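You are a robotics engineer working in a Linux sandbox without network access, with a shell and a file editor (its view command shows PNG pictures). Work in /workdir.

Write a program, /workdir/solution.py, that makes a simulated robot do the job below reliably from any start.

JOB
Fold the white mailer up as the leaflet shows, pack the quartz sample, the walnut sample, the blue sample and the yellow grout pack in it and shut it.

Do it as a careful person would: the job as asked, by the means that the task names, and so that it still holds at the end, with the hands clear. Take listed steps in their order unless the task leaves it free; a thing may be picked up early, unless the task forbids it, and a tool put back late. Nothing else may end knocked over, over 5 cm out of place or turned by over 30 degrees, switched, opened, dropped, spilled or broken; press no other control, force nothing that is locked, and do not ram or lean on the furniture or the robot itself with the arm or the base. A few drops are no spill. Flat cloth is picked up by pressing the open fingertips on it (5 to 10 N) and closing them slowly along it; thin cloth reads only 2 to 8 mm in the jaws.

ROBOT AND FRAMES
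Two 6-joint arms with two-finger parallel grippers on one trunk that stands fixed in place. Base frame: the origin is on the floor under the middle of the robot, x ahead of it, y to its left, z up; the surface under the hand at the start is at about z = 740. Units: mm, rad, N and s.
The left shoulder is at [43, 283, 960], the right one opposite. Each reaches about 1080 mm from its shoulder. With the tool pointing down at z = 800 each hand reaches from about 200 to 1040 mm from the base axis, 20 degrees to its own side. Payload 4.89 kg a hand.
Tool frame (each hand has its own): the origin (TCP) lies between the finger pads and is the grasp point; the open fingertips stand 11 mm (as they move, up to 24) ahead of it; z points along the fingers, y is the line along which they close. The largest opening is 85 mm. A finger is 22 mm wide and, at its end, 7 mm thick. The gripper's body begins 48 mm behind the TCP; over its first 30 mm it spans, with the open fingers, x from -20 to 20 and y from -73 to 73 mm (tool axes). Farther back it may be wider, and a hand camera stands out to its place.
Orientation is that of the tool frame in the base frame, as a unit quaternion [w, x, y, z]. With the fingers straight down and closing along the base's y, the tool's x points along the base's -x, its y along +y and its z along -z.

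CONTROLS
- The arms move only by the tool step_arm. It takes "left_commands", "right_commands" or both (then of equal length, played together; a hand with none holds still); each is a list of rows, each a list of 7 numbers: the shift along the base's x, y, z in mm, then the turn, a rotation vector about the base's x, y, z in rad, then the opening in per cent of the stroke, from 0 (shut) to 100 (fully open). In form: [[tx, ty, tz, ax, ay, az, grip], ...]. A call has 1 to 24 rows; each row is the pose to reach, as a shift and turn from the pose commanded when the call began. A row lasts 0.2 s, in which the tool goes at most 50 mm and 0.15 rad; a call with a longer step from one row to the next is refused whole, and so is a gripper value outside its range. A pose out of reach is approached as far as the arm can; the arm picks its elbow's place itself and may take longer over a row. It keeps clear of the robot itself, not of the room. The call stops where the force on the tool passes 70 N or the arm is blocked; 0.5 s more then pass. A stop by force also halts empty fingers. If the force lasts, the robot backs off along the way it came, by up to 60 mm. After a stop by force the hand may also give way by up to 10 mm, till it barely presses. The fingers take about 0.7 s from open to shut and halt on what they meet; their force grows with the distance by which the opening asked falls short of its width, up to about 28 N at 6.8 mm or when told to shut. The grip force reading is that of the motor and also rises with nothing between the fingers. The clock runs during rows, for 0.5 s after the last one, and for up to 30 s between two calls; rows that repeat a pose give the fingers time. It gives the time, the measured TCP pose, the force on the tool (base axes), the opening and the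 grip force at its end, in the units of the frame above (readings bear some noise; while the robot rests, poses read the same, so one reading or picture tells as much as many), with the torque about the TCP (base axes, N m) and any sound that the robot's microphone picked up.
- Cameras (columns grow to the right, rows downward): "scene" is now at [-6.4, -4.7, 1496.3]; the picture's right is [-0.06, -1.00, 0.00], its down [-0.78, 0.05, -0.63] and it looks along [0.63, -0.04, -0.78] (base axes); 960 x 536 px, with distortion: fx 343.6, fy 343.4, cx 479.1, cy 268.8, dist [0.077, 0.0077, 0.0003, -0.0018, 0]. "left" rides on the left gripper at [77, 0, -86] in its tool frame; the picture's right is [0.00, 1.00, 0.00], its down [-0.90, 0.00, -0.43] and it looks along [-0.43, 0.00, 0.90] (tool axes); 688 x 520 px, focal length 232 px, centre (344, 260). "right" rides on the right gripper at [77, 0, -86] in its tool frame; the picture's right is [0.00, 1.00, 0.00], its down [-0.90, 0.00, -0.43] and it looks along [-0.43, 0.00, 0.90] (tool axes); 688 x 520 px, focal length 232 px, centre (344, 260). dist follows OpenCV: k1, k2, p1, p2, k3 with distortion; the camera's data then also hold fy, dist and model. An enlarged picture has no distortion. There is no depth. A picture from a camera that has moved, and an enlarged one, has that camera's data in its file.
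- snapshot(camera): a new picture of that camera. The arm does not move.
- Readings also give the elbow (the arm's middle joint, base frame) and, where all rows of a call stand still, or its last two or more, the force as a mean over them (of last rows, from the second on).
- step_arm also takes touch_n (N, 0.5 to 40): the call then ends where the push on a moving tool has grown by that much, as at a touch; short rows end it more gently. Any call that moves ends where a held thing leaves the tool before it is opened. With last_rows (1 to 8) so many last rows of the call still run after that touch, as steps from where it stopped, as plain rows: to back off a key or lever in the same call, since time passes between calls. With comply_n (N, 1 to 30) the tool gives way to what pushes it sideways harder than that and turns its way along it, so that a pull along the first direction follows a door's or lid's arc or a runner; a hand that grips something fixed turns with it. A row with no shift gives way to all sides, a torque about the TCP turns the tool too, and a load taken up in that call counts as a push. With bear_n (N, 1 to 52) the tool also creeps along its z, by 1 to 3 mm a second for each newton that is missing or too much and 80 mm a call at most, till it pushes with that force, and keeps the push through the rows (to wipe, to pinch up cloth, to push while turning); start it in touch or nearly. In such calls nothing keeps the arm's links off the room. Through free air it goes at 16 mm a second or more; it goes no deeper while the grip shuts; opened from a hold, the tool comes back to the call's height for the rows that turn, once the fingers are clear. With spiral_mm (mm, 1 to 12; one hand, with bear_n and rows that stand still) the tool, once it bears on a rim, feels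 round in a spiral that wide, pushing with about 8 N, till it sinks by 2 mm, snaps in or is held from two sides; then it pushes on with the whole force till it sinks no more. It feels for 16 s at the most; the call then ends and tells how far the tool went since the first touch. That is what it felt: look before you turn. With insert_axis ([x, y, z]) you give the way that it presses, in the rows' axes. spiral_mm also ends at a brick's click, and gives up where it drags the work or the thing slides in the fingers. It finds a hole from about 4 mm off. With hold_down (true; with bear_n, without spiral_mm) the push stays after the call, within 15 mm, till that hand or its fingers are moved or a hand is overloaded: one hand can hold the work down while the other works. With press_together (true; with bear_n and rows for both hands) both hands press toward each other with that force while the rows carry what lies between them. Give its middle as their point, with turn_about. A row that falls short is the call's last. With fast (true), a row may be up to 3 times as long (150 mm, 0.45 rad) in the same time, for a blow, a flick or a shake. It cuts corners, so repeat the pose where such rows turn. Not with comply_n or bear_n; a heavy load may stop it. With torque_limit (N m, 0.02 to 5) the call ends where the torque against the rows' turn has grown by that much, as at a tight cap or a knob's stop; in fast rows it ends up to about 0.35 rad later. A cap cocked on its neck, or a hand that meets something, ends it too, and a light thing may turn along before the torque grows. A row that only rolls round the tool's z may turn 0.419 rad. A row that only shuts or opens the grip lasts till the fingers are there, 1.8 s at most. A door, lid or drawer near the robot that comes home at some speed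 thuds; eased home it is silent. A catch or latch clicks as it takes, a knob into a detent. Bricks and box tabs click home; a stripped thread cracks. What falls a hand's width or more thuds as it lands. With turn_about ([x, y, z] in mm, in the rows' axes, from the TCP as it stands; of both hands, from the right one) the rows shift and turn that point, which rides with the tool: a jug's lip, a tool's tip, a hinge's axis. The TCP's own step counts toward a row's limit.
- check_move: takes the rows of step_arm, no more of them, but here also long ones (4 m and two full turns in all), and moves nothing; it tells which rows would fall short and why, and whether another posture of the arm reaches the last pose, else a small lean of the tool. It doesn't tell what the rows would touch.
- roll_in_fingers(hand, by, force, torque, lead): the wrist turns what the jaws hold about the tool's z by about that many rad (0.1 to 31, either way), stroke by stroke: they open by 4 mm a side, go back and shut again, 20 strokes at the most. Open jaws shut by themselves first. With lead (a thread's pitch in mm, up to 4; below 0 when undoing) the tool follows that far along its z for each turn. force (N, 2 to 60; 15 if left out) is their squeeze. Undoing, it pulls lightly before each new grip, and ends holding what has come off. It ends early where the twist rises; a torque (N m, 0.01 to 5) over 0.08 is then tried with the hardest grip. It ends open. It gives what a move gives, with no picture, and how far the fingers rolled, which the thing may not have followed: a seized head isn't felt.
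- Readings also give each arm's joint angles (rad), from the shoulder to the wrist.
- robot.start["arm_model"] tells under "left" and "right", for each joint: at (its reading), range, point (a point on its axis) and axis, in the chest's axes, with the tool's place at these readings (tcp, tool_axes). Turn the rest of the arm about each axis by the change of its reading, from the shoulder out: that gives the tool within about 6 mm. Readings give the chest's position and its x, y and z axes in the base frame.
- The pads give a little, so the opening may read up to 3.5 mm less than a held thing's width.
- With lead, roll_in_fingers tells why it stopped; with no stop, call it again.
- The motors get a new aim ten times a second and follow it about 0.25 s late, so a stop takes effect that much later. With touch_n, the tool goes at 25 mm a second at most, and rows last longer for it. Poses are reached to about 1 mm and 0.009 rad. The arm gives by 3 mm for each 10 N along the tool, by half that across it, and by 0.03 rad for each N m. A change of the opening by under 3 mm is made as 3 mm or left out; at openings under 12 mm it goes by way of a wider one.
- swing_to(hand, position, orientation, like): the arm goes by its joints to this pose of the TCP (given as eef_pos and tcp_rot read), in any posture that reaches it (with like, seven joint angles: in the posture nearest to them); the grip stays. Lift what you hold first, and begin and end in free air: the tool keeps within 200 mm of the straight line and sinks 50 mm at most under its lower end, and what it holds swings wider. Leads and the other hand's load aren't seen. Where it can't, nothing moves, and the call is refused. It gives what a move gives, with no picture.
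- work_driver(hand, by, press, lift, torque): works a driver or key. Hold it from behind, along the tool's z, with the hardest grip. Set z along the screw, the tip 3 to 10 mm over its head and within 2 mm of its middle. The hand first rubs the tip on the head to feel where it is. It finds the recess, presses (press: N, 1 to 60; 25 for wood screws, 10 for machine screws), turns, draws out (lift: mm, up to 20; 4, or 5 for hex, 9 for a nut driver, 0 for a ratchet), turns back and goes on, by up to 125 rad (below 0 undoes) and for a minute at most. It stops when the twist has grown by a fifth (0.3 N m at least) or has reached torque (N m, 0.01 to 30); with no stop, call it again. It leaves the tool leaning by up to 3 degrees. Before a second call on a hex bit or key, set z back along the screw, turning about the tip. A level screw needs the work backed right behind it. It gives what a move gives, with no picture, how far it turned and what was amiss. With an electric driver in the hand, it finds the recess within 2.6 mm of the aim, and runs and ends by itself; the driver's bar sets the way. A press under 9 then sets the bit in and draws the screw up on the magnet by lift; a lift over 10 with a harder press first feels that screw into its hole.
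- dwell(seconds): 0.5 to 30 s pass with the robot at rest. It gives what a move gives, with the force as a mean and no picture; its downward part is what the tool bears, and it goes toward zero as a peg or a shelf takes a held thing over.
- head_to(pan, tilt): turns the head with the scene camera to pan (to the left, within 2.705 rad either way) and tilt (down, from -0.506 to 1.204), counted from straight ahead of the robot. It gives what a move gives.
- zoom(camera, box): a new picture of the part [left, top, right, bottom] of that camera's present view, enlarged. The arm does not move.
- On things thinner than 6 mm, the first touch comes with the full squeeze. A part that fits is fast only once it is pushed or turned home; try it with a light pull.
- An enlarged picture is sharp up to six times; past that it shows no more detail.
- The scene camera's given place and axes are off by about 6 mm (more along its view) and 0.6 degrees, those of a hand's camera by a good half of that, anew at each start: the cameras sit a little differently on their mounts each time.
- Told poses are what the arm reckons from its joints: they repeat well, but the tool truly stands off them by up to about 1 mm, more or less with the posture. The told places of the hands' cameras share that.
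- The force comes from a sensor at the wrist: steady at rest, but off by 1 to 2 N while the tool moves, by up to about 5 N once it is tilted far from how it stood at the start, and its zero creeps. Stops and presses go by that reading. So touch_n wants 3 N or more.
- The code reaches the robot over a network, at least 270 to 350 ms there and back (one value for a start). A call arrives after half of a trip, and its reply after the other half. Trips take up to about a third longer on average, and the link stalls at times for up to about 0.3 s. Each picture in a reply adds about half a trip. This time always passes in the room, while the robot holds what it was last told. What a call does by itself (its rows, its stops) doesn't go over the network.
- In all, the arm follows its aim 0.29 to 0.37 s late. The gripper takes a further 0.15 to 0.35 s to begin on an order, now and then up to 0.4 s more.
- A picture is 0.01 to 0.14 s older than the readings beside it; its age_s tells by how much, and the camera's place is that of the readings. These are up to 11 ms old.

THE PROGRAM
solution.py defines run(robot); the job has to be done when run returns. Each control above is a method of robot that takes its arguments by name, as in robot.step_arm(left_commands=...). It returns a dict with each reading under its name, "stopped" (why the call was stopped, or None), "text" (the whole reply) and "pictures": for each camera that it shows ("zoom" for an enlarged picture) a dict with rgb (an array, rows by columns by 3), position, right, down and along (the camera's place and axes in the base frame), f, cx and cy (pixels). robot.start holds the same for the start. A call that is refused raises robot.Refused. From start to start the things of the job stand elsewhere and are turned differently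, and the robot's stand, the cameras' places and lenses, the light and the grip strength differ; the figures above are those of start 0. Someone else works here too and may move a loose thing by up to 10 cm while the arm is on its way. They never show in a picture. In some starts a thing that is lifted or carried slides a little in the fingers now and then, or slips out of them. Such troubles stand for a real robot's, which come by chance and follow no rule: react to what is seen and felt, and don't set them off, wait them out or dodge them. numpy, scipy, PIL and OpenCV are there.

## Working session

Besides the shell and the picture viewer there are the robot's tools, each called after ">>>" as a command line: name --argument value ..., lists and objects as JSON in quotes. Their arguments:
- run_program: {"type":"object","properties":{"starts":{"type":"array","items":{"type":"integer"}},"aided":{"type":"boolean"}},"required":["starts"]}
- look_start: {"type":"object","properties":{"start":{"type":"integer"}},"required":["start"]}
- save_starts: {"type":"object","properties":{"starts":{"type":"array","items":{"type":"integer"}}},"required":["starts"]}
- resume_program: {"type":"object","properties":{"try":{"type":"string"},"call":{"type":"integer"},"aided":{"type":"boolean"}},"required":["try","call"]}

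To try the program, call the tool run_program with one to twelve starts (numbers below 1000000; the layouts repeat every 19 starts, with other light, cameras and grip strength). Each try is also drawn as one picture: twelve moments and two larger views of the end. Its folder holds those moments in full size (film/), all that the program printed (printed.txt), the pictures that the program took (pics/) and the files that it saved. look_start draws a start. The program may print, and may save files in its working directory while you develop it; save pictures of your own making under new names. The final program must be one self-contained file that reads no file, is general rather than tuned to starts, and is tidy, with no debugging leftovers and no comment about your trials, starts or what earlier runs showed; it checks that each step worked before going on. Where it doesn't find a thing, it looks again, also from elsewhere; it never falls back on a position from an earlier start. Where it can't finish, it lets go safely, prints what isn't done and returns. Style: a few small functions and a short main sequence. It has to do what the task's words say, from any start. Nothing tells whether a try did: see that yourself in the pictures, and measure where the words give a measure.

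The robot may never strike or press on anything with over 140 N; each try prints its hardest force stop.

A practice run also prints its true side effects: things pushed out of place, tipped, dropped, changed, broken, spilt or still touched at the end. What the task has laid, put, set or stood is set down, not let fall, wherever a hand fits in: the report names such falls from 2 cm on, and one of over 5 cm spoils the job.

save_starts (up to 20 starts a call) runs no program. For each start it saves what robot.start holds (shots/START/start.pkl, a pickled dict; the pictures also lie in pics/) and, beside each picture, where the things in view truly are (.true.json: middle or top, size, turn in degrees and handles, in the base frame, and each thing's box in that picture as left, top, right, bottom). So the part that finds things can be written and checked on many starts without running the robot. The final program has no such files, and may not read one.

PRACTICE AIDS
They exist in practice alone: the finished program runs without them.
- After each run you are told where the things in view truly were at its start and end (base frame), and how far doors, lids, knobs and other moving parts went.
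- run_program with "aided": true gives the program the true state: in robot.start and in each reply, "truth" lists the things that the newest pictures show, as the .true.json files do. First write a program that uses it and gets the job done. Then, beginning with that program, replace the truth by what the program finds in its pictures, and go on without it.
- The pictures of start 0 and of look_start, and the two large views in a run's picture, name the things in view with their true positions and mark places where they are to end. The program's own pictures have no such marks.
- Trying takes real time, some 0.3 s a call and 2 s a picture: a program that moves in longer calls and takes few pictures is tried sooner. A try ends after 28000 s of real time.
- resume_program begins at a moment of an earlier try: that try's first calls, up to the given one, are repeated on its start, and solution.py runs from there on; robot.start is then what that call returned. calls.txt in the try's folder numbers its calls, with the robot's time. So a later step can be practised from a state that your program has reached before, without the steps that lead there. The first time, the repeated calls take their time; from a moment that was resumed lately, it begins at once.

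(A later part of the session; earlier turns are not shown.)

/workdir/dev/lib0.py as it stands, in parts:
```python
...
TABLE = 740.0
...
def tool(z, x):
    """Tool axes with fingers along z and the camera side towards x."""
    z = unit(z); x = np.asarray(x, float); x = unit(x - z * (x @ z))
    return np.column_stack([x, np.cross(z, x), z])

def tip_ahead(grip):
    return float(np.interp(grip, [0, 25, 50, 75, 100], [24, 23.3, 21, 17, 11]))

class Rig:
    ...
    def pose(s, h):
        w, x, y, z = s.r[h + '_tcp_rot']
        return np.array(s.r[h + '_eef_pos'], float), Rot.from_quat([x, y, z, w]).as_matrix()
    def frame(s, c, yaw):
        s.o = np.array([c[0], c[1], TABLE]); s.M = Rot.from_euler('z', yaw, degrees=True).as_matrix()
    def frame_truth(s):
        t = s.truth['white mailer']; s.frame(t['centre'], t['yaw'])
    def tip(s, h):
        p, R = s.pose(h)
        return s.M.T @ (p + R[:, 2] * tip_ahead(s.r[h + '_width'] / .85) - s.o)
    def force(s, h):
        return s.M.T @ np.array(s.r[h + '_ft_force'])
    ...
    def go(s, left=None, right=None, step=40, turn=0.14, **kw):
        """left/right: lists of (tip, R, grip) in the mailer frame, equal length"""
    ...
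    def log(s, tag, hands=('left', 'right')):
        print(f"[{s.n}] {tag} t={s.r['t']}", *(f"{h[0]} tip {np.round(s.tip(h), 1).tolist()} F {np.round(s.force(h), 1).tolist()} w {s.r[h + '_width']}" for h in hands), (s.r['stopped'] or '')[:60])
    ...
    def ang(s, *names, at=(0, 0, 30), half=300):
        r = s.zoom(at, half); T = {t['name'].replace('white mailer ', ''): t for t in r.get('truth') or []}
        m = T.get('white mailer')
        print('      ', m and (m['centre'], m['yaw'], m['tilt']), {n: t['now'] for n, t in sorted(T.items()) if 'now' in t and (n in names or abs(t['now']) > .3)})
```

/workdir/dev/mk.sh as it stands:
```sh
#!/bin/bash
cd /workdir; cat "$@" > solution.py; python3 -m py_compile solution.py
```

```bash
cd /workdir
cat > dev/e3.py <<'EOF'

def run(robot):
    g = Rig(robot); g.frame((604, 89), -82.3)
    def pad(u, v, z, lean=3, grip=100):
        a = np.radians(lean); R = tool((0, np.sin(a), -np.cos(a)), (1, 0, 0))
        return (np.array([u, v, z]) + (42.5 if grip else 7) * np.array([0, np.cos(a), np.sin(a)]), R, grip)
    def face(a, r=55, lean=10):
        a = np.radians(a)
        return pad(80, -66.5 - r * np.cos(a) - 1.5 * np.sin(a), 1.5 + r * np.sin(a) - 1.5 * np.cos(a), lean, 0)
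    RL = tool((0, 0, -1), (0, 1, 0))
    p, R = g.pose('left'); R = g.M.T @ R
    g.go(left=[(g.tip('left') + (0, 0, 30), R, 100), ((-60, 50, 30), RL, 100), ((-60, 50, 10), RL, 100)])
    g.go(left=[((-60, 50, -10), RL, 100)], step=3, touch_n=4)
    g.go(left=[(g.tip('left'), RL, 100)] * 3, bear_n=25, hold_down=True); g.log('hold')
    g.go(right=[face(50)], step=10)
    for seq in ([70, 90, 100, 110], [120], [126], [132], [140], [150], [160], [170], [150, 130, 110, 90, 70, 60]):
        g.go(right=[face(a) for a in seq], step=6); g.log('a %d' % seq[-1]); g.ang('front wall', half=200)
        if np.linalg.norm(g.force('right')) > 15:
            robot.dwell(seconds=10); g.go(right=[face(a) for a in (110, 90, 70, 60)], step=6); g.ang('front wall', half=200); break
    robot.dwell(seconds=30); g.ang('front wall', half=200)
EOF
dev/mk.sh dev/lib0.py dev/e3.py
```

```text
(no output)
```

>>> resume_program --try "011_start18" --call 63 --aided true

```text
start 18: the program ran to its end; ended at 170 s after 26 calls; force stops 0; side effects: wj mailer is still touched; picture: runs/012_start18/film.png
truly, at the start (base frame, mm): white mailer middle [591.0, 89.0, 741.0], turned -84.0 degrees; quartz sample middle [485.0, 438.0, 750.0], turned -131.0 degrees; white mailer inside top [595.0, 90.0, 743.0], turned -84.0 degrees; walnut sample middle [628.0, 419.0, 749.0], turned -26.0 degrees; blue sample middle [503.0, -355.0, 749.0], turned -10.0 degrees; yellow grout pack middle [637.0, -313.0, 749.0], turned -66.0 degrees; white mailer right inner wall middle [615.0, -133.0, 741.0], turned to 0.0 degrees (shut 90.0, open 0.0); white mailer right wall top middle [611.0, -94.0, 741.0], turned to 0.0 degrees (shut 90.0, open 0.0); white mailer left inner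 wall middle [567.0, 312.0, 741.0], turned to 0.0 degrees (shut 90.0, open 0.0); white mailer left back ear middle [678.0, 235.0, 741.0], turned to 0.0 degrees (shut 90.0, open 0.0); white mailer left wall top middle [571.0, 273.0, 741.0], turned to 0.0 degrees (shut 90.0, open 0.0); white mailer right outer wall middle [606.0, -55.0, 741.0], turned to -0.0 degrees (shut 90.0, open 0.0); white mailer left lid wing middle [782.0, 235.0, 741.0], turned to 0.0 degrees (shut 90.0, open 0.0); white mailer left outer wall middle [575.0, 234.0, 741.0], turned to -0.0 degrees (shut 90.0, open 0.0); white mailer right back ear middle [707.0, -34.0, 741.0], turned to 0.0 degrees (shut 90.0, open 0.0); white mailer right front ear middle [504.0, -56.0, 741.0], turned to -0.0 degrees (shut 90.0, open 0.0)
truly, at the end (base frame, mm): white mailer middle [607.0, 89.0, 741.0], turned -83.0 degrees; quartz sample middle [485.0, 438.0, 750.0], turned -131.0 degrees; white mailer inside top [611.0, 89.0, 743.0], turned -83.0 degrees; walnut sample middle [628.0, 419.0, 749.0], turned -26.0 degrees; blue sample middle [503.0, -355.0, 749.0], turned -10.0 degrees; yellow grout pack middle [637.0, -313.0, 749.0], turned -66.0 degrees; white mailer right front ear middle [539.0, -47.0, 779.0], turned to -45.0 degrees (shut 90.0, open 0.0); white mailer back wall middle [709.0, 102.0, 741.0], turned to 0.0 degrees (shut 90.0, open 0.0); white mailer front wall middle [545.0, 81.0, 778.0], turned to 96.9 degrees (shut 90.0, open 0.0); white mailer left outer wall middle [589.0, 233.0, 742.0], turned to 0.0 degrees (shut 90.0, open 0.0); white mailer left back ear middle [691.0, 235.0, 742.0], turned to 0.1 degrees (shut 90.0, open 0.0); white mailer right outer wall middle [625.0, -55.0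, 742.0], turned to 0.0 degrees (shut 90.0, open 0.0); white mailer left front ear middle [508.0, 204.0, 779.0], turned to -45.0 degrees (shut 90.0, open 0.0); white mailer left wall top middle [584.0, 272.0, 742.0], turned to -0.0 degrees (shut 90.0, open 0.0); white mailer right wall top middle [630.0, -95.0, 742.0], turned to 0.0 degrees (shut 90.0, open 0.0); white mailer lid middle [810.0, 114.0, 742.0], turned to 0.0 degrees (shut 90.0, open 0.0)
truly, parts that move: white mailer right inner wall turns from 90 (shut) to 0 (open) degrees: 0 at the start, 0 to 0 on the way, 0 at the end; white mailer right wall top turns from 90 (shut) to 0 (open) degrees: 0 at the start, 0 to 0 on the way, 0 at the end; white mailer left inner wall turns from 90 (shut) to 0 (open) degrees: 0 at the start, 0 to 0 on the way, -0 at the end; white mailer left back ear turns from 90 (shut) to 0 (open) degrees: 0 at the start, 0 to 0.1 on the way, 0.1 at the end; white mailer left wall top turns from 90 (shut) to 0 (open) degrees: 0 at the start, 0 to 0 on the way, -0 at the end; white mailer right outer wall turns from 90 (shut) to 0 (open) degrees: -0 at the start, -0 to 0.1 on the way, 0 at the end; white mailer left lid wing turns from 90 (shut) to 0 (open) degrees: 0 at the start, 0 to 0 on the way, 0 at the end; white mailer left outer wall turns from 90 (shut) to 0 (open) degrees: -0 at the start, -0 to -0 on the way, 0 at the end
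[4] hold t=102.2 l tip [-44.3, 33.6, 1.4] F [-2.3, -0.6, 20.2] w 87.1 r tip [22.2, -116.3, 49.1] F [0.2, 0.1, 0.6] w 0.0 
[6] a 110 t=108.0 l tip [-44.1, 33.6, 1.3] F [-3.0, -2.2, 25.5] w 87.1 r tip [79.8, -42.3, 55.3] F [0.4, -3.0, 0.4] w 0.0 
       ([606.0, 89.0, 741.0], -83.0, 0) {'front wall': 119.1}
[8] a 120 t=110.0 l tip [-44.0, 33.7, 1.3] F [-2.8, -1.8, 25.7] w 87.1 r tip [79.4, -34.2, 51.8] F [0.3, -3.3, 1.0] w 0.0 
       ([606.0, 89.0, 741.0], -83.0, 0) {'front wall': 126.2}
[10] a 126 t=111.8 l tip [-44.1, 33.7, 1.3] F [-2.8, -2.1, 25.6] w 87.1 r tip [79.5, -28.8, 48.3] F [-0.7, -3.5, 0.6] w 0.0 
       ([606.0, 89.0, 741.0], -83.0, 0) {'front wall': 132.2}
[12] a 132 t=113.7 l tip [-44.1, 33.7, 1.3] F [-2.8, -1.7, 25.4] w 87.1 r tip [80.0, -24.9, 46.0] F [0.3, -2.8, 4.3] w 0.0 
       ([606.0, 89.0, 741.0], -83.0, 0) {'front wall': 136.2, 'left front ear': -2.9, 'right front ear': -2.9}
[14] a 140 t=115.7 l tip [-44.1, 33.7, 1.2] F [-3.0, -1.6, 25.3] w 87.1 r tip [79.9, -20.4, 41.7] F [1.0, -5.8, 5.9] w 0.0 
       ([606.0, 89.0, 741.0], -83.0, 0) {'front wall': 141.4, 'left front ear': -13.1, 'right front ear': -13.1}
[16] a 150 t=117.7 l tip [-44.1, 33.7, 1.3] F [-3.0, -1.1, 25.5] w 87.1 r tip [79.9, -15.5, 35.9] F [1.5, -8.8, 9.5] w 0.0 
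       ([606.0, 89.0, 741.0], -83.0, 0) {'front wall': 148.1, 'left front ear': -30.0, 'right front ear': -30.0}
[18] a 160 t=119.7 l tip [-44.1, 33.7, 1.2] F [-2.8, -1.3, 25.4] w 87.1 r tip [79.9, -10.5, 26.5] F [1.1, -6.6, 8.2] w 0.0 
       ([607.0, 89.0, 741.0], -83.0, 0) {'front wall': 158.5, 'left front ear': -68.3, 'right front ear': -68.3}
[20] a 170 t=121.6 l tip [-44.1, 33.8, 1.3] F [-2.9, -0.2, 24.3] w 87.1 r tip [80.1, -8.5, 22.1] F [2.9, -14.5, 20.7] w 0.0 
       ([607.0, 89.0, 741.0], -83.0, 0) {'front wall': 161.8, 'left front ear': -78.9, 'right front ear': -78.9}
       ([607.0, 89.0, 741.0], -83.0, 0) {'front wall': 96.9, 'left front ear': -45.1, 'right front ear': -45.1}
       ([607.0, 89.0, 741.0], -83.0, 0) {'front wall': 96.9, 'left front ear': -45.0, 'right front ear': -45.0}
```

```bash
cd /workdir
cat > dev/rect.py <<'EOF'
import json, pickle, numpy as np, cv2
from PIL import Image
def proj(p, X):
    X = X - np.array(p['position']); z = X @ np.array(p['along']); x = X @ np.array(p['right']) / z; y = X @ np.array(p['down']) / z
    if 'dist' in p:
        k1,k2,p1,p2,k3 = p['dist']; r2 = x*x+y*y; s = 1+k1*r2+k2*r2*r2+k3*r2**3
        x, y = x*s+2*p1*x*y+p2*(r2+2*x*x), y*s+p1*(r2+2*y*y)+2*p2*x*y
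    return p['cx']+p['f']*x, p['cy']+p.get('fy',p['f'])*y
if __name__ == '__main__':
    W=np.zeros((5*300,4*400,3),np.uint8)
    for s in range(19):
        p=pickle.load(open(f'shots/{s}/start.pkl','rb'))['pictures']['scene']
        Y,X=np.meshgrid(np.arange(700,-700,-3.5),np.arange(1300,250,-3.5))
        a,b=proj(p,np.dstack([X,Y,X*0+740]))
        o=cv2.remap(np.array(p['rgb']),a.astype('f'),b.astype('f'),cv2.INTER_LINEAR)
        for x in (400,500,600): cv2.line(o,(0,int((1300-x)/3.5)),(30,int((1300-x)/3.5)),(255,0,0),1); cv2.line(o,(185,int((1300-x)/3.5)),(215,int((1300-x)/3.5)),(255,0,0),1)
        cv2.putText(o,f"{s} {p.get('model')}",(5,20),0,.6,(255,255,0),2)
        W[300*(s//4):300*(s//4)+300,400*(s%4):400*(s%4)+400]=o
    Image.fromarray(W).save('pics/tables.png')
EOF
python3 dev/rect.py
```

```text
(no output)
```

View /workdir/pics/tables.png

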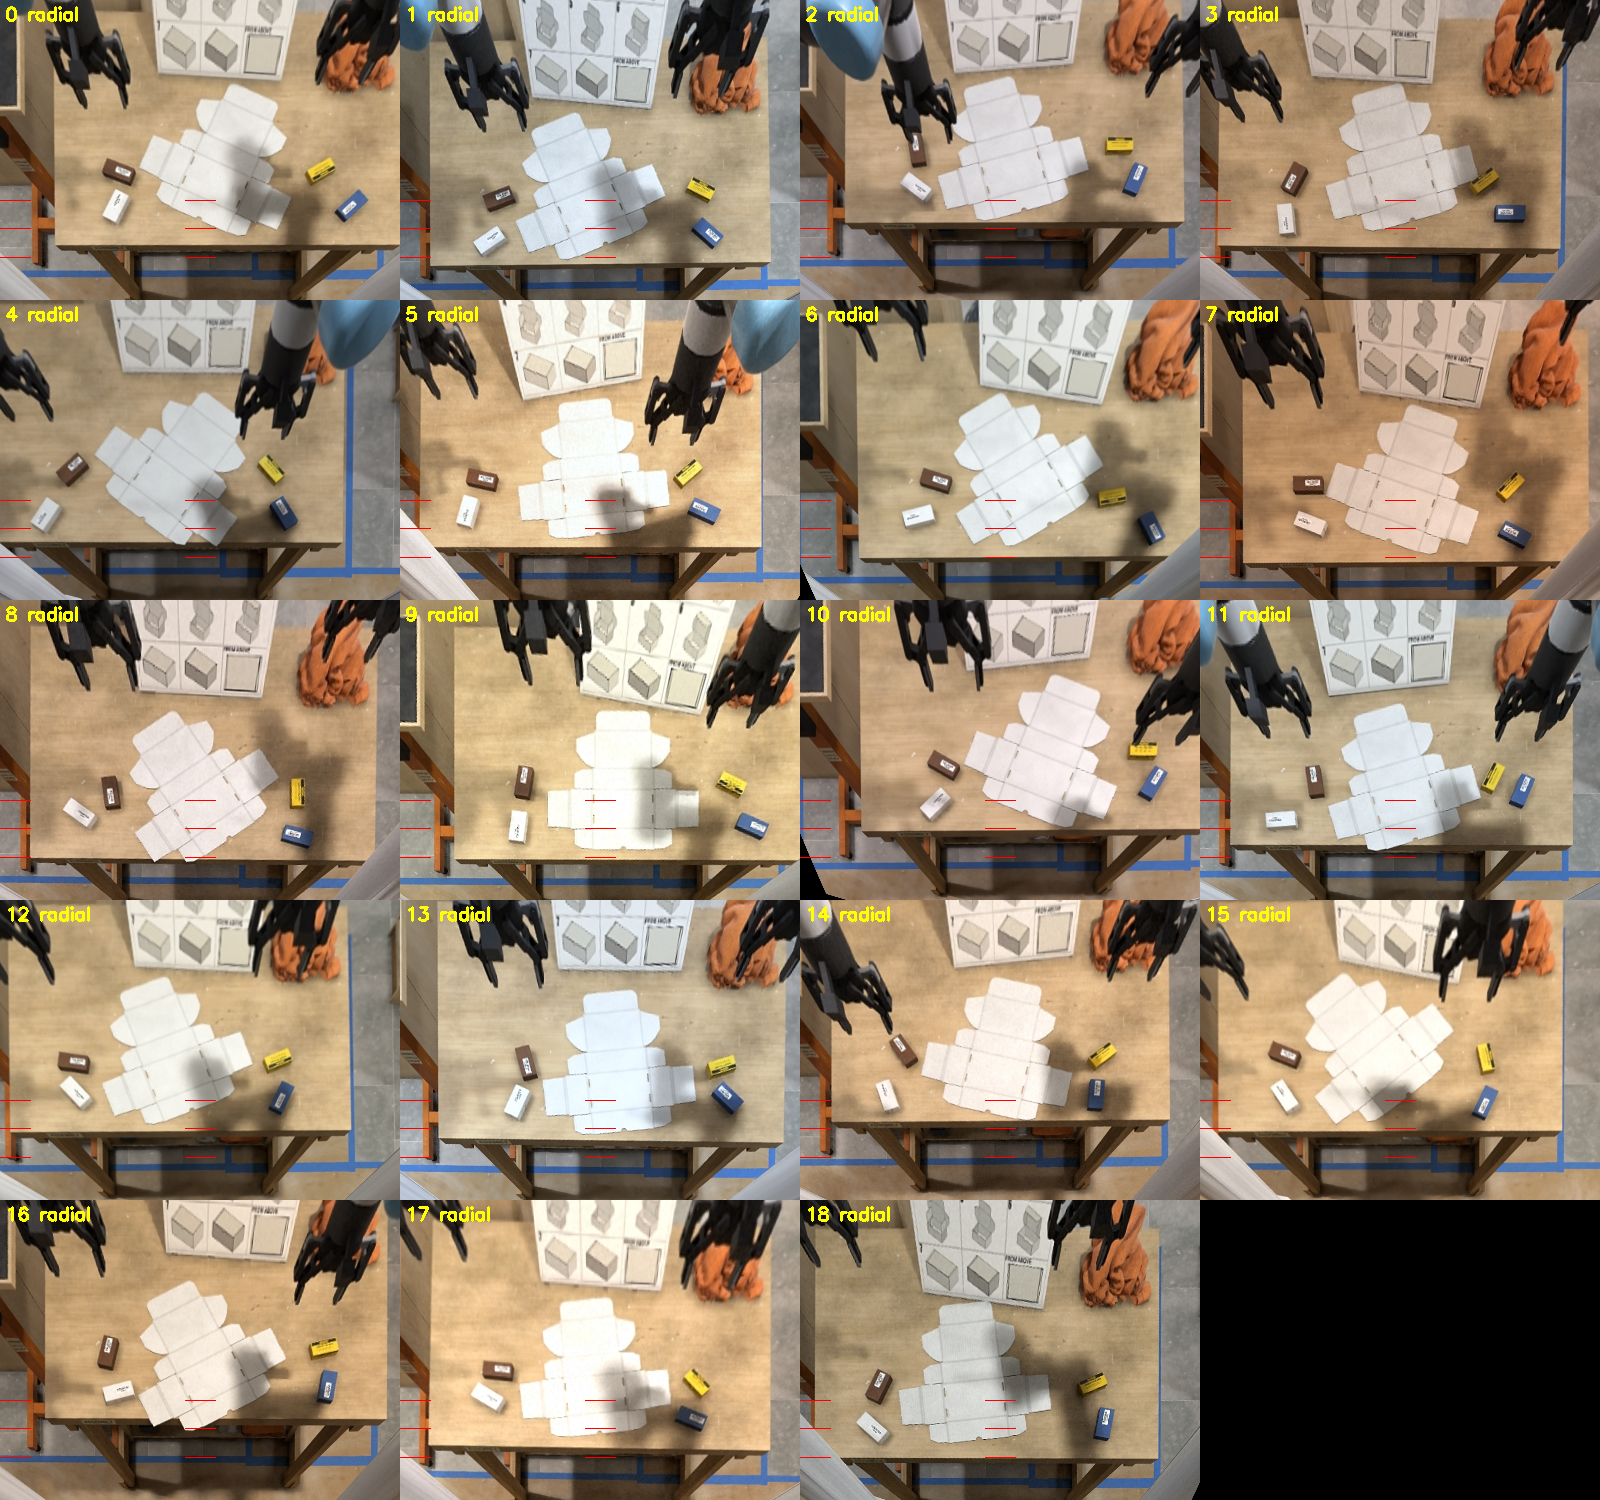

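```bash
cd /workdir
python3 - <<'EOF'
s=open('dev/lib0.py').read()
s=s.replace("    return float(np.interp(grip, [0, 25, 50, 75, 100], [24, 23.3, 21, 17, 11]))","    return float(np.sqrt(57.5 ** 2 - (0.425 * grip - 5.5) ** 2) - 33)")
open('dev/lib0.py','w').write(s)
EOF
cat > dev/steps.py <<'EOF'

U, V, Z = np.eye(3)
HAND = {1: 'right', -1: 'left'}
def sin(a): return np.sin(np.radians(a))
def cos(a): return np.cos(np.radians(a))
def vec(*a): return np.array(a, float)
UPRIGHT = tool(-Z, -V)

def go(g, s, path, **kw):
    return g.go(**{HAND[s]: path}, **kw)

def here(g, s):
    p, R = g.cmd[HAND[s]]; grip = g.grip[HAND[s]]
    return g.M.T @ (p + R[:, 2] * tip_ahead(grip) - g.o), g.M.T @ R, grip

def shifted(w, d):
    return (w[0] + d, w[1], w[2])

def touching(point, n, R):
    """Shut fingers whose foremost corner lies on the plane through point with the normal n."""
    return (point + n * (11 * abs(n @ R[:, 0]) + 7 * abs(n @ R[:, 1])), R, 0)

def over(g, s, w, z=130):
    """Waypoints from the present pose up to z and across to above w."""
    p, R, grip = here(g, s)
    return [(vec(p[0], p[1], max(z, p[2])), R, grip), (vec(w[0][0], w[0][1], max(z, w[0][2])), w[1], w[2])]

def hold(g, s, u, v, R, grip=100, z=130):
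    w = (vec(u, v, 12), R, grip)
    go(g, s, over(g, s, w, z) + [w])
    go(g, s, [shifted(w, -16 * Z)], step=4); g.log('hold', [HAND[s]])

def park(g, s, z=130):
    go(g, s, over(g, s, (vec(s * 300, -40, 170), UPRIGHT, 0), z))

def drag(g, centre, yaw):
    start = [(vec(s * 145, 0, 12), UPRIGHT, 0) for s in (-1, 1)]
    g.go(*[over(g, s, w) + [w] for s, w in zip((-1, 1), start)])
    g.go(*[[shifted(w, -12 * Z)] for w in start], step=4); g.log('pressed')
    shift = g.M.T @ (vec(*centre, TABLE) - g.o)
    turn = Rot.from_matrix(g.M.T @ Rot.from_euler('z', yaw, degrees=True).as_matrix()).as_rotvec()
    def moved(w, f):
        T = Rot.from_rotvec(f * turn).as_matrix()
        return (T @ (w[0] - 12 * Z) + f * shift, T @ w[1], 0)
    g.go(*[[moved(w, f) for f in np.linspace(0, 1, 7)[1:]] for w in start], step=10); g.log('dragged')
    g.frame(centre, yaw)
    g.go(*[[w, shifted(w, 100 * Z)] for w in start], step=20)

def front_wall(g, s, most=148):
    R = tool((0, sin(30), -cos(30)), s * U)
    def push(a):
        out, n = vec(0, -cos(a), sin(a)), vec(0, -sin(a), -cos(a))
        hinge = vec(s * 70, -66.5, 1.5)
        if a < 60:
            return (hinge + 73 * out + 1.5 * n + 14 * R[:, 2] + 7 * vec(0, -cos(30), -sin(30)), R, 0)
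        return touching(hinge + (59 if a < 100 else 55) * out + 1.5 * n, n, R)
    w = shifted(push(0), -15 * V)
    go(g, s, over(g, s, w) + [w])
    for seq in ((0, 10, 20), (30, 45, 60, 75, 90), (105, 120, 130), (140, most)):
        go(g, s, [push(a) for a in seq], step=6); g.log('front %d' % seq[-1])
    g.ang('front wall')
    go(g, s, [push(a) for a in (130, 110, 90, 70)] + [shifted(push(70), vec(0, -10, 60))], step=10); g.ang('front wall')

def back_point(a, u, r):
    n = vec(0, sin(a), -cos(a))
    return vec(u, 66.5 + r * cos(a), 1.5 + r * sin(a)) + 1.5 * n, n

def back_lift(g, s):
    out = vec(s * .33, .944, 0); along = vec(s * .944, -.33, 0)
    R = tool(-cos(10) * Z - sin(10) * along, -out)
    def at(a, push):
        r = 189 - push
        return (vec(s * 113 - push * out[0], 66.5 + r * cos(a), 1.2 + r * sin(a)) + 11 * out, R, 0)
    w = shifted(at(0, -8), 10 * Z)
    go(g, s, over(g, s, w, 100) + [w])
    go(g, s, [at(0, -8), at(0, 4)], step=3); g.log('press')
    for seq in ((3, 6, 12), (18, 24), (30,)):
        go(g, s, [at(a, 4) for a in seq], step=6); g.log('lift', [HAND[s]]); g.ang('back wall')
    go(g, s, [at(20, 4), at(13, 3), at(11, -10)], step=6); g.log('off', [HAND[s]]); g.ang('back wall')
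EOF
cat > dev/e4.py <<'EOF'

def run(robot):
    g = Rig(robot); g.frame_truth()
    drag(g, (503, 70), -90); g.ang(); g.frame_truth()
    park(g, 1)
    hold(g, -1, -55, 35, UPRIGHT)
    front_wall(g, 1); g.frame_truth()
    back_lift(g, 1)
EOF
dev/mk.sh dev/lib0.py dev/steps.py dev/e4.py
```

```text
(no output)
```

>>> run_program --starts '[18]' --aided true

```text
start 18: the program ran to its end; ended at 60 s after 26 calls; force stops 0; side effects: wj mailer is still touched; picture: runs/013_start18/film.png
truly, at the start (base frame, mm): white mailer middle [591.0, 89.0, 741.0], turned -84.0 degrees; quartz sample middle [485.0, 438.0, 750.0], turned -131.0 degrees; white mailer inside top [595.0, 90.0, 743.0], turned -84.0 degrees; walnut sample middle [628.0, 419.0, 749.0], turned -26.0 degrees; blue sample middle [503.0, -355.0, 749.0], turned -10.0 degrees; yellow grout pack middle [637.0, -313.0, 749.0], turned -66.0 degrees; white mailer right inner wall middle [615.0, -133.0, 741.0], turned to 0.0 degrees (shut 90.0, open 0.0); white mailer right wall top middle [611.0, -94.0, 741.0], turned to 0.0 degrees (shut 90.0, open 0.0); white mailer left inner wall middle [567.0, 312.0, 741.0], turned to 0.0 degrees (shut 90.0, open 0.0); white mailer left back ear middle [678.0, 235.0, 741.0], turned to 0.0 degrees (shut 90.0, open 0.0); white mailer left wall top middle [571.0, 273.0, 741.0], turned to 0.0 degrees (shut 90.0, open 0.0); white mailer right outer wall middle [606.0, -55.0, 741.0], turned to -0.0 degrees (shut 90.0, open 0.0); white mailer left lid wing middle [782.0, 235.0, 741.0], turned to 0.0 degrees (shut 90.0, open 0.0); white mailer left outer wall middle [575.0, 234.0, 741.0], turned to -0.0 degrees (shut 90.0, open 0.0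); white mailer right back ear middle [707.0, -34.0, 741.0], turned to 0.0 degrees (shut 90.0, open 0.0); white mailer right front ear middle [504.0, -56.0, 741.0], turned to -0.0 degrees (shut 90.0, open 0.0)
truly, at the end (base frame, mm): white mailer middle [520.0, 72.0, 741.0], turned -88.0 degrees; quartz sample middle [485.0, 438.0, 750.0], turned -131.0 degrees; white mailer inside top [524.0, 72.0, 743.0], turned -88.0 degrees; walnut sample middle [628.0, 419.0, 749.0], turned -26.0 degrees; blue sample middle [503.0, -355.0, 749.0], turned -10.0 degrees; yellow grout pack middle [637.0, -313.0, 749.0], turned -66.0 degrees; white mailer back wall middle [624.0, 76.0, 742.0], turned to 0.0 degrees (shut 90.0, open 0.0); white mailer right lid wing middle [730.0, -45.0, 742.0], turned to 0.3 degrees (shut 90.0, open 0.0); white mailer left outer wall middle [515.0, 217.0, 741.0], turned to -0.0 degrees (shut 90.0, open 0.0); white mailer left back ear middle [617.0, 211.0, 742.0], turned to 0.0 degrees (shut 90.0, open 0.0); white mailer front wall middle [445.0, 69.0, 777.0], turned to 74.8 degrees (shut 90.0, open 0.0); white mailer left wall top middle [514.0, 257.0, 742.0], turned to 0.1 degrees (shut 90.0, open 0.0); white mailer tuck flap middle [823.0, 84.0, 742.0], turned to -0.0 degrees (shut 90.0, open 0.0); white mailer left front ear middle [439.0, 204.0, 775.0], turned to -0.9 degrees (shut 90.0, open 0.0); white mailer lid middle [725.0, 80.0, 742.0], turned to -0.0 degrees (shut 90.0, open 0.0); white mailer left inner wall middle [512.0, 296.0, 742.0], turned to -0.0 degrees (shut 90.0, open 0.0)
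truly, parts that move: white mailer right inner wall turns from 90 (shut) to 0 (open) degrees: 0 at the start, 0 to 0 on the way, 0 at the end; white mailer right wall top turns from 90 (shut) to 0 (open) degrees: 0 at the start, 0 to 0.1 on the way, 0.1 at the end; white mailer left inner wall turns from 90 (shut) to 0 (open) degrees: 0 at the start, 0 to 0 on the way, -0 at the end; white mailer left back ear turns from 90 (shut) to 0 (open) degrees: 0 at the start, 0 to 0 on the way, 0 at the end; white mailer left wall top turns from 90 (shut) to 0 (open) degrees: 0 at the start, 0 to 0.1 on the way, 0.1 at the end; white mailer right outer wall turns from 90 (shut) to 0 (open) degrees: -0 at the start, -0 to -0 on the way, -0 at the end; white mailer left lid wing turns from 90 (shut) to 0 (open) degrees: 0 at the start, 0 to 0 on the way, 0 at the end; white mailer left outer wall turns from 90 (shut) to 0 (open) degrees: -0 at the start, -0 to -0 on the way, -0 at the end
[2] pressed t=4.7 l tip [-145.3, 0.1, 2.6] F [-0.6, -0.9, 6.6] w 0.0 r tip [144.5, 0.3, 3.1] F [1.1, -2.1, 8.4] w 0.0 
[3] dragged t=8.2 l tip [-135.7, -72.8, 2.7] F [-2.1, 3.2, 6.6] w 0.0 r tip [153.6, -102.5, 3.1] F [0.7, 2.7, 5.5] w 0.0 
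       ([520.0, 73.0, 742.0], -88.0, 0) {}
[8] hold t=17.2 l tip [-55.0, 34.7, 2.4] F [-2.3, -3.8, 15.0] w 85.7 
[10] front 20 t=24.6 l tip [-55.2, 37.4, 2.5] F [-2.7, 3.2, 13.7] w 85.7 r tip [70.8, -136.8, 8.2] F [3.9, -4.8, -1.3] w 0.0 
[11] front 90 t=29.0 l tip [-55.0, 37.5, 2.4] F [-2.3, 3.5, 13.1] w 85.7 r tip [70.1, -74.4, 60.3] F [0.0, -2.8, -1.2] w 0.0 
[12] front 130 t=31.6 l tip [-55.1, 37.6, 2.4] F [-2.5, 3.2, 13.1] w 85.7 r tip [69.5, -33.8, 47.6] F [0.5, -1.7, 4.1] w 0.0 
[13] front 148 t=33.5 l tip [-55.1, 37.6, 2.4] F [-2.0, 3.9, 12.9] w 85.7 r tip [69.3, -21.9, 36.0] F [-0.9, -4.2, 9.9] w 0.0 
       ([523.0, 72.0, 741.0], -87.0, 0) {'front wall': 141.5, 'left front ear': -13.1, 'right front ear': -13.1}
       ([523.0, 72.0, 741.0], -87.0, 0) {'front wall': 74.9, 'left front ear': -0.9, 'right front ear': -0.9}
[18] press t=47.0 l tip [-55.5, 34.2, 2.2] F [-2.5, -0.2, 13.6] w 85.7 r tip [116.8, 264.9, 1.9] F [3.7, 6.7, 0.4] w 0.0 
[19] lift t=49.6 r tip [115.2, 257.5, 40.1] F [0.1, -0.2, -0.3] w 0.0 
       ([520.0, 72.0, 741.0], -88.0, 0) {'back wall': 0.0, 'front wall': 74.8, 'left front ear': -0.9}
[21] lift t=52.8 r tip [115.0, 245.6, 76.5] F [0.2, 0.4, 0.0] w 0.0 
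       ([520.0, 72.0, 741.0], -88.0, 0) {'back wall': 0.0, 'front wall': 74.8, 'left front ear': -0.9}
[23] lift t=55.2 r tip [115.1, 237.4, 93.8] F [0.2, 0.1, -0.3] w 0.0 
       ([520.0, 72.0, 741.0], -88.0, 0) {'back wall': 0.0, 'front wall': 74.8, 'left front ear': -0.9}
[25] off t=59.4 r tip [120.1, 272.3, 39.3] F [0.7, -0.4, 0.1] w 0.0 
       ([520.0, 72.0, 741.0], -88.0, 0) {'back wall': 0.0, 'front wall': 74.8, 'left front ear': -0.9}
```

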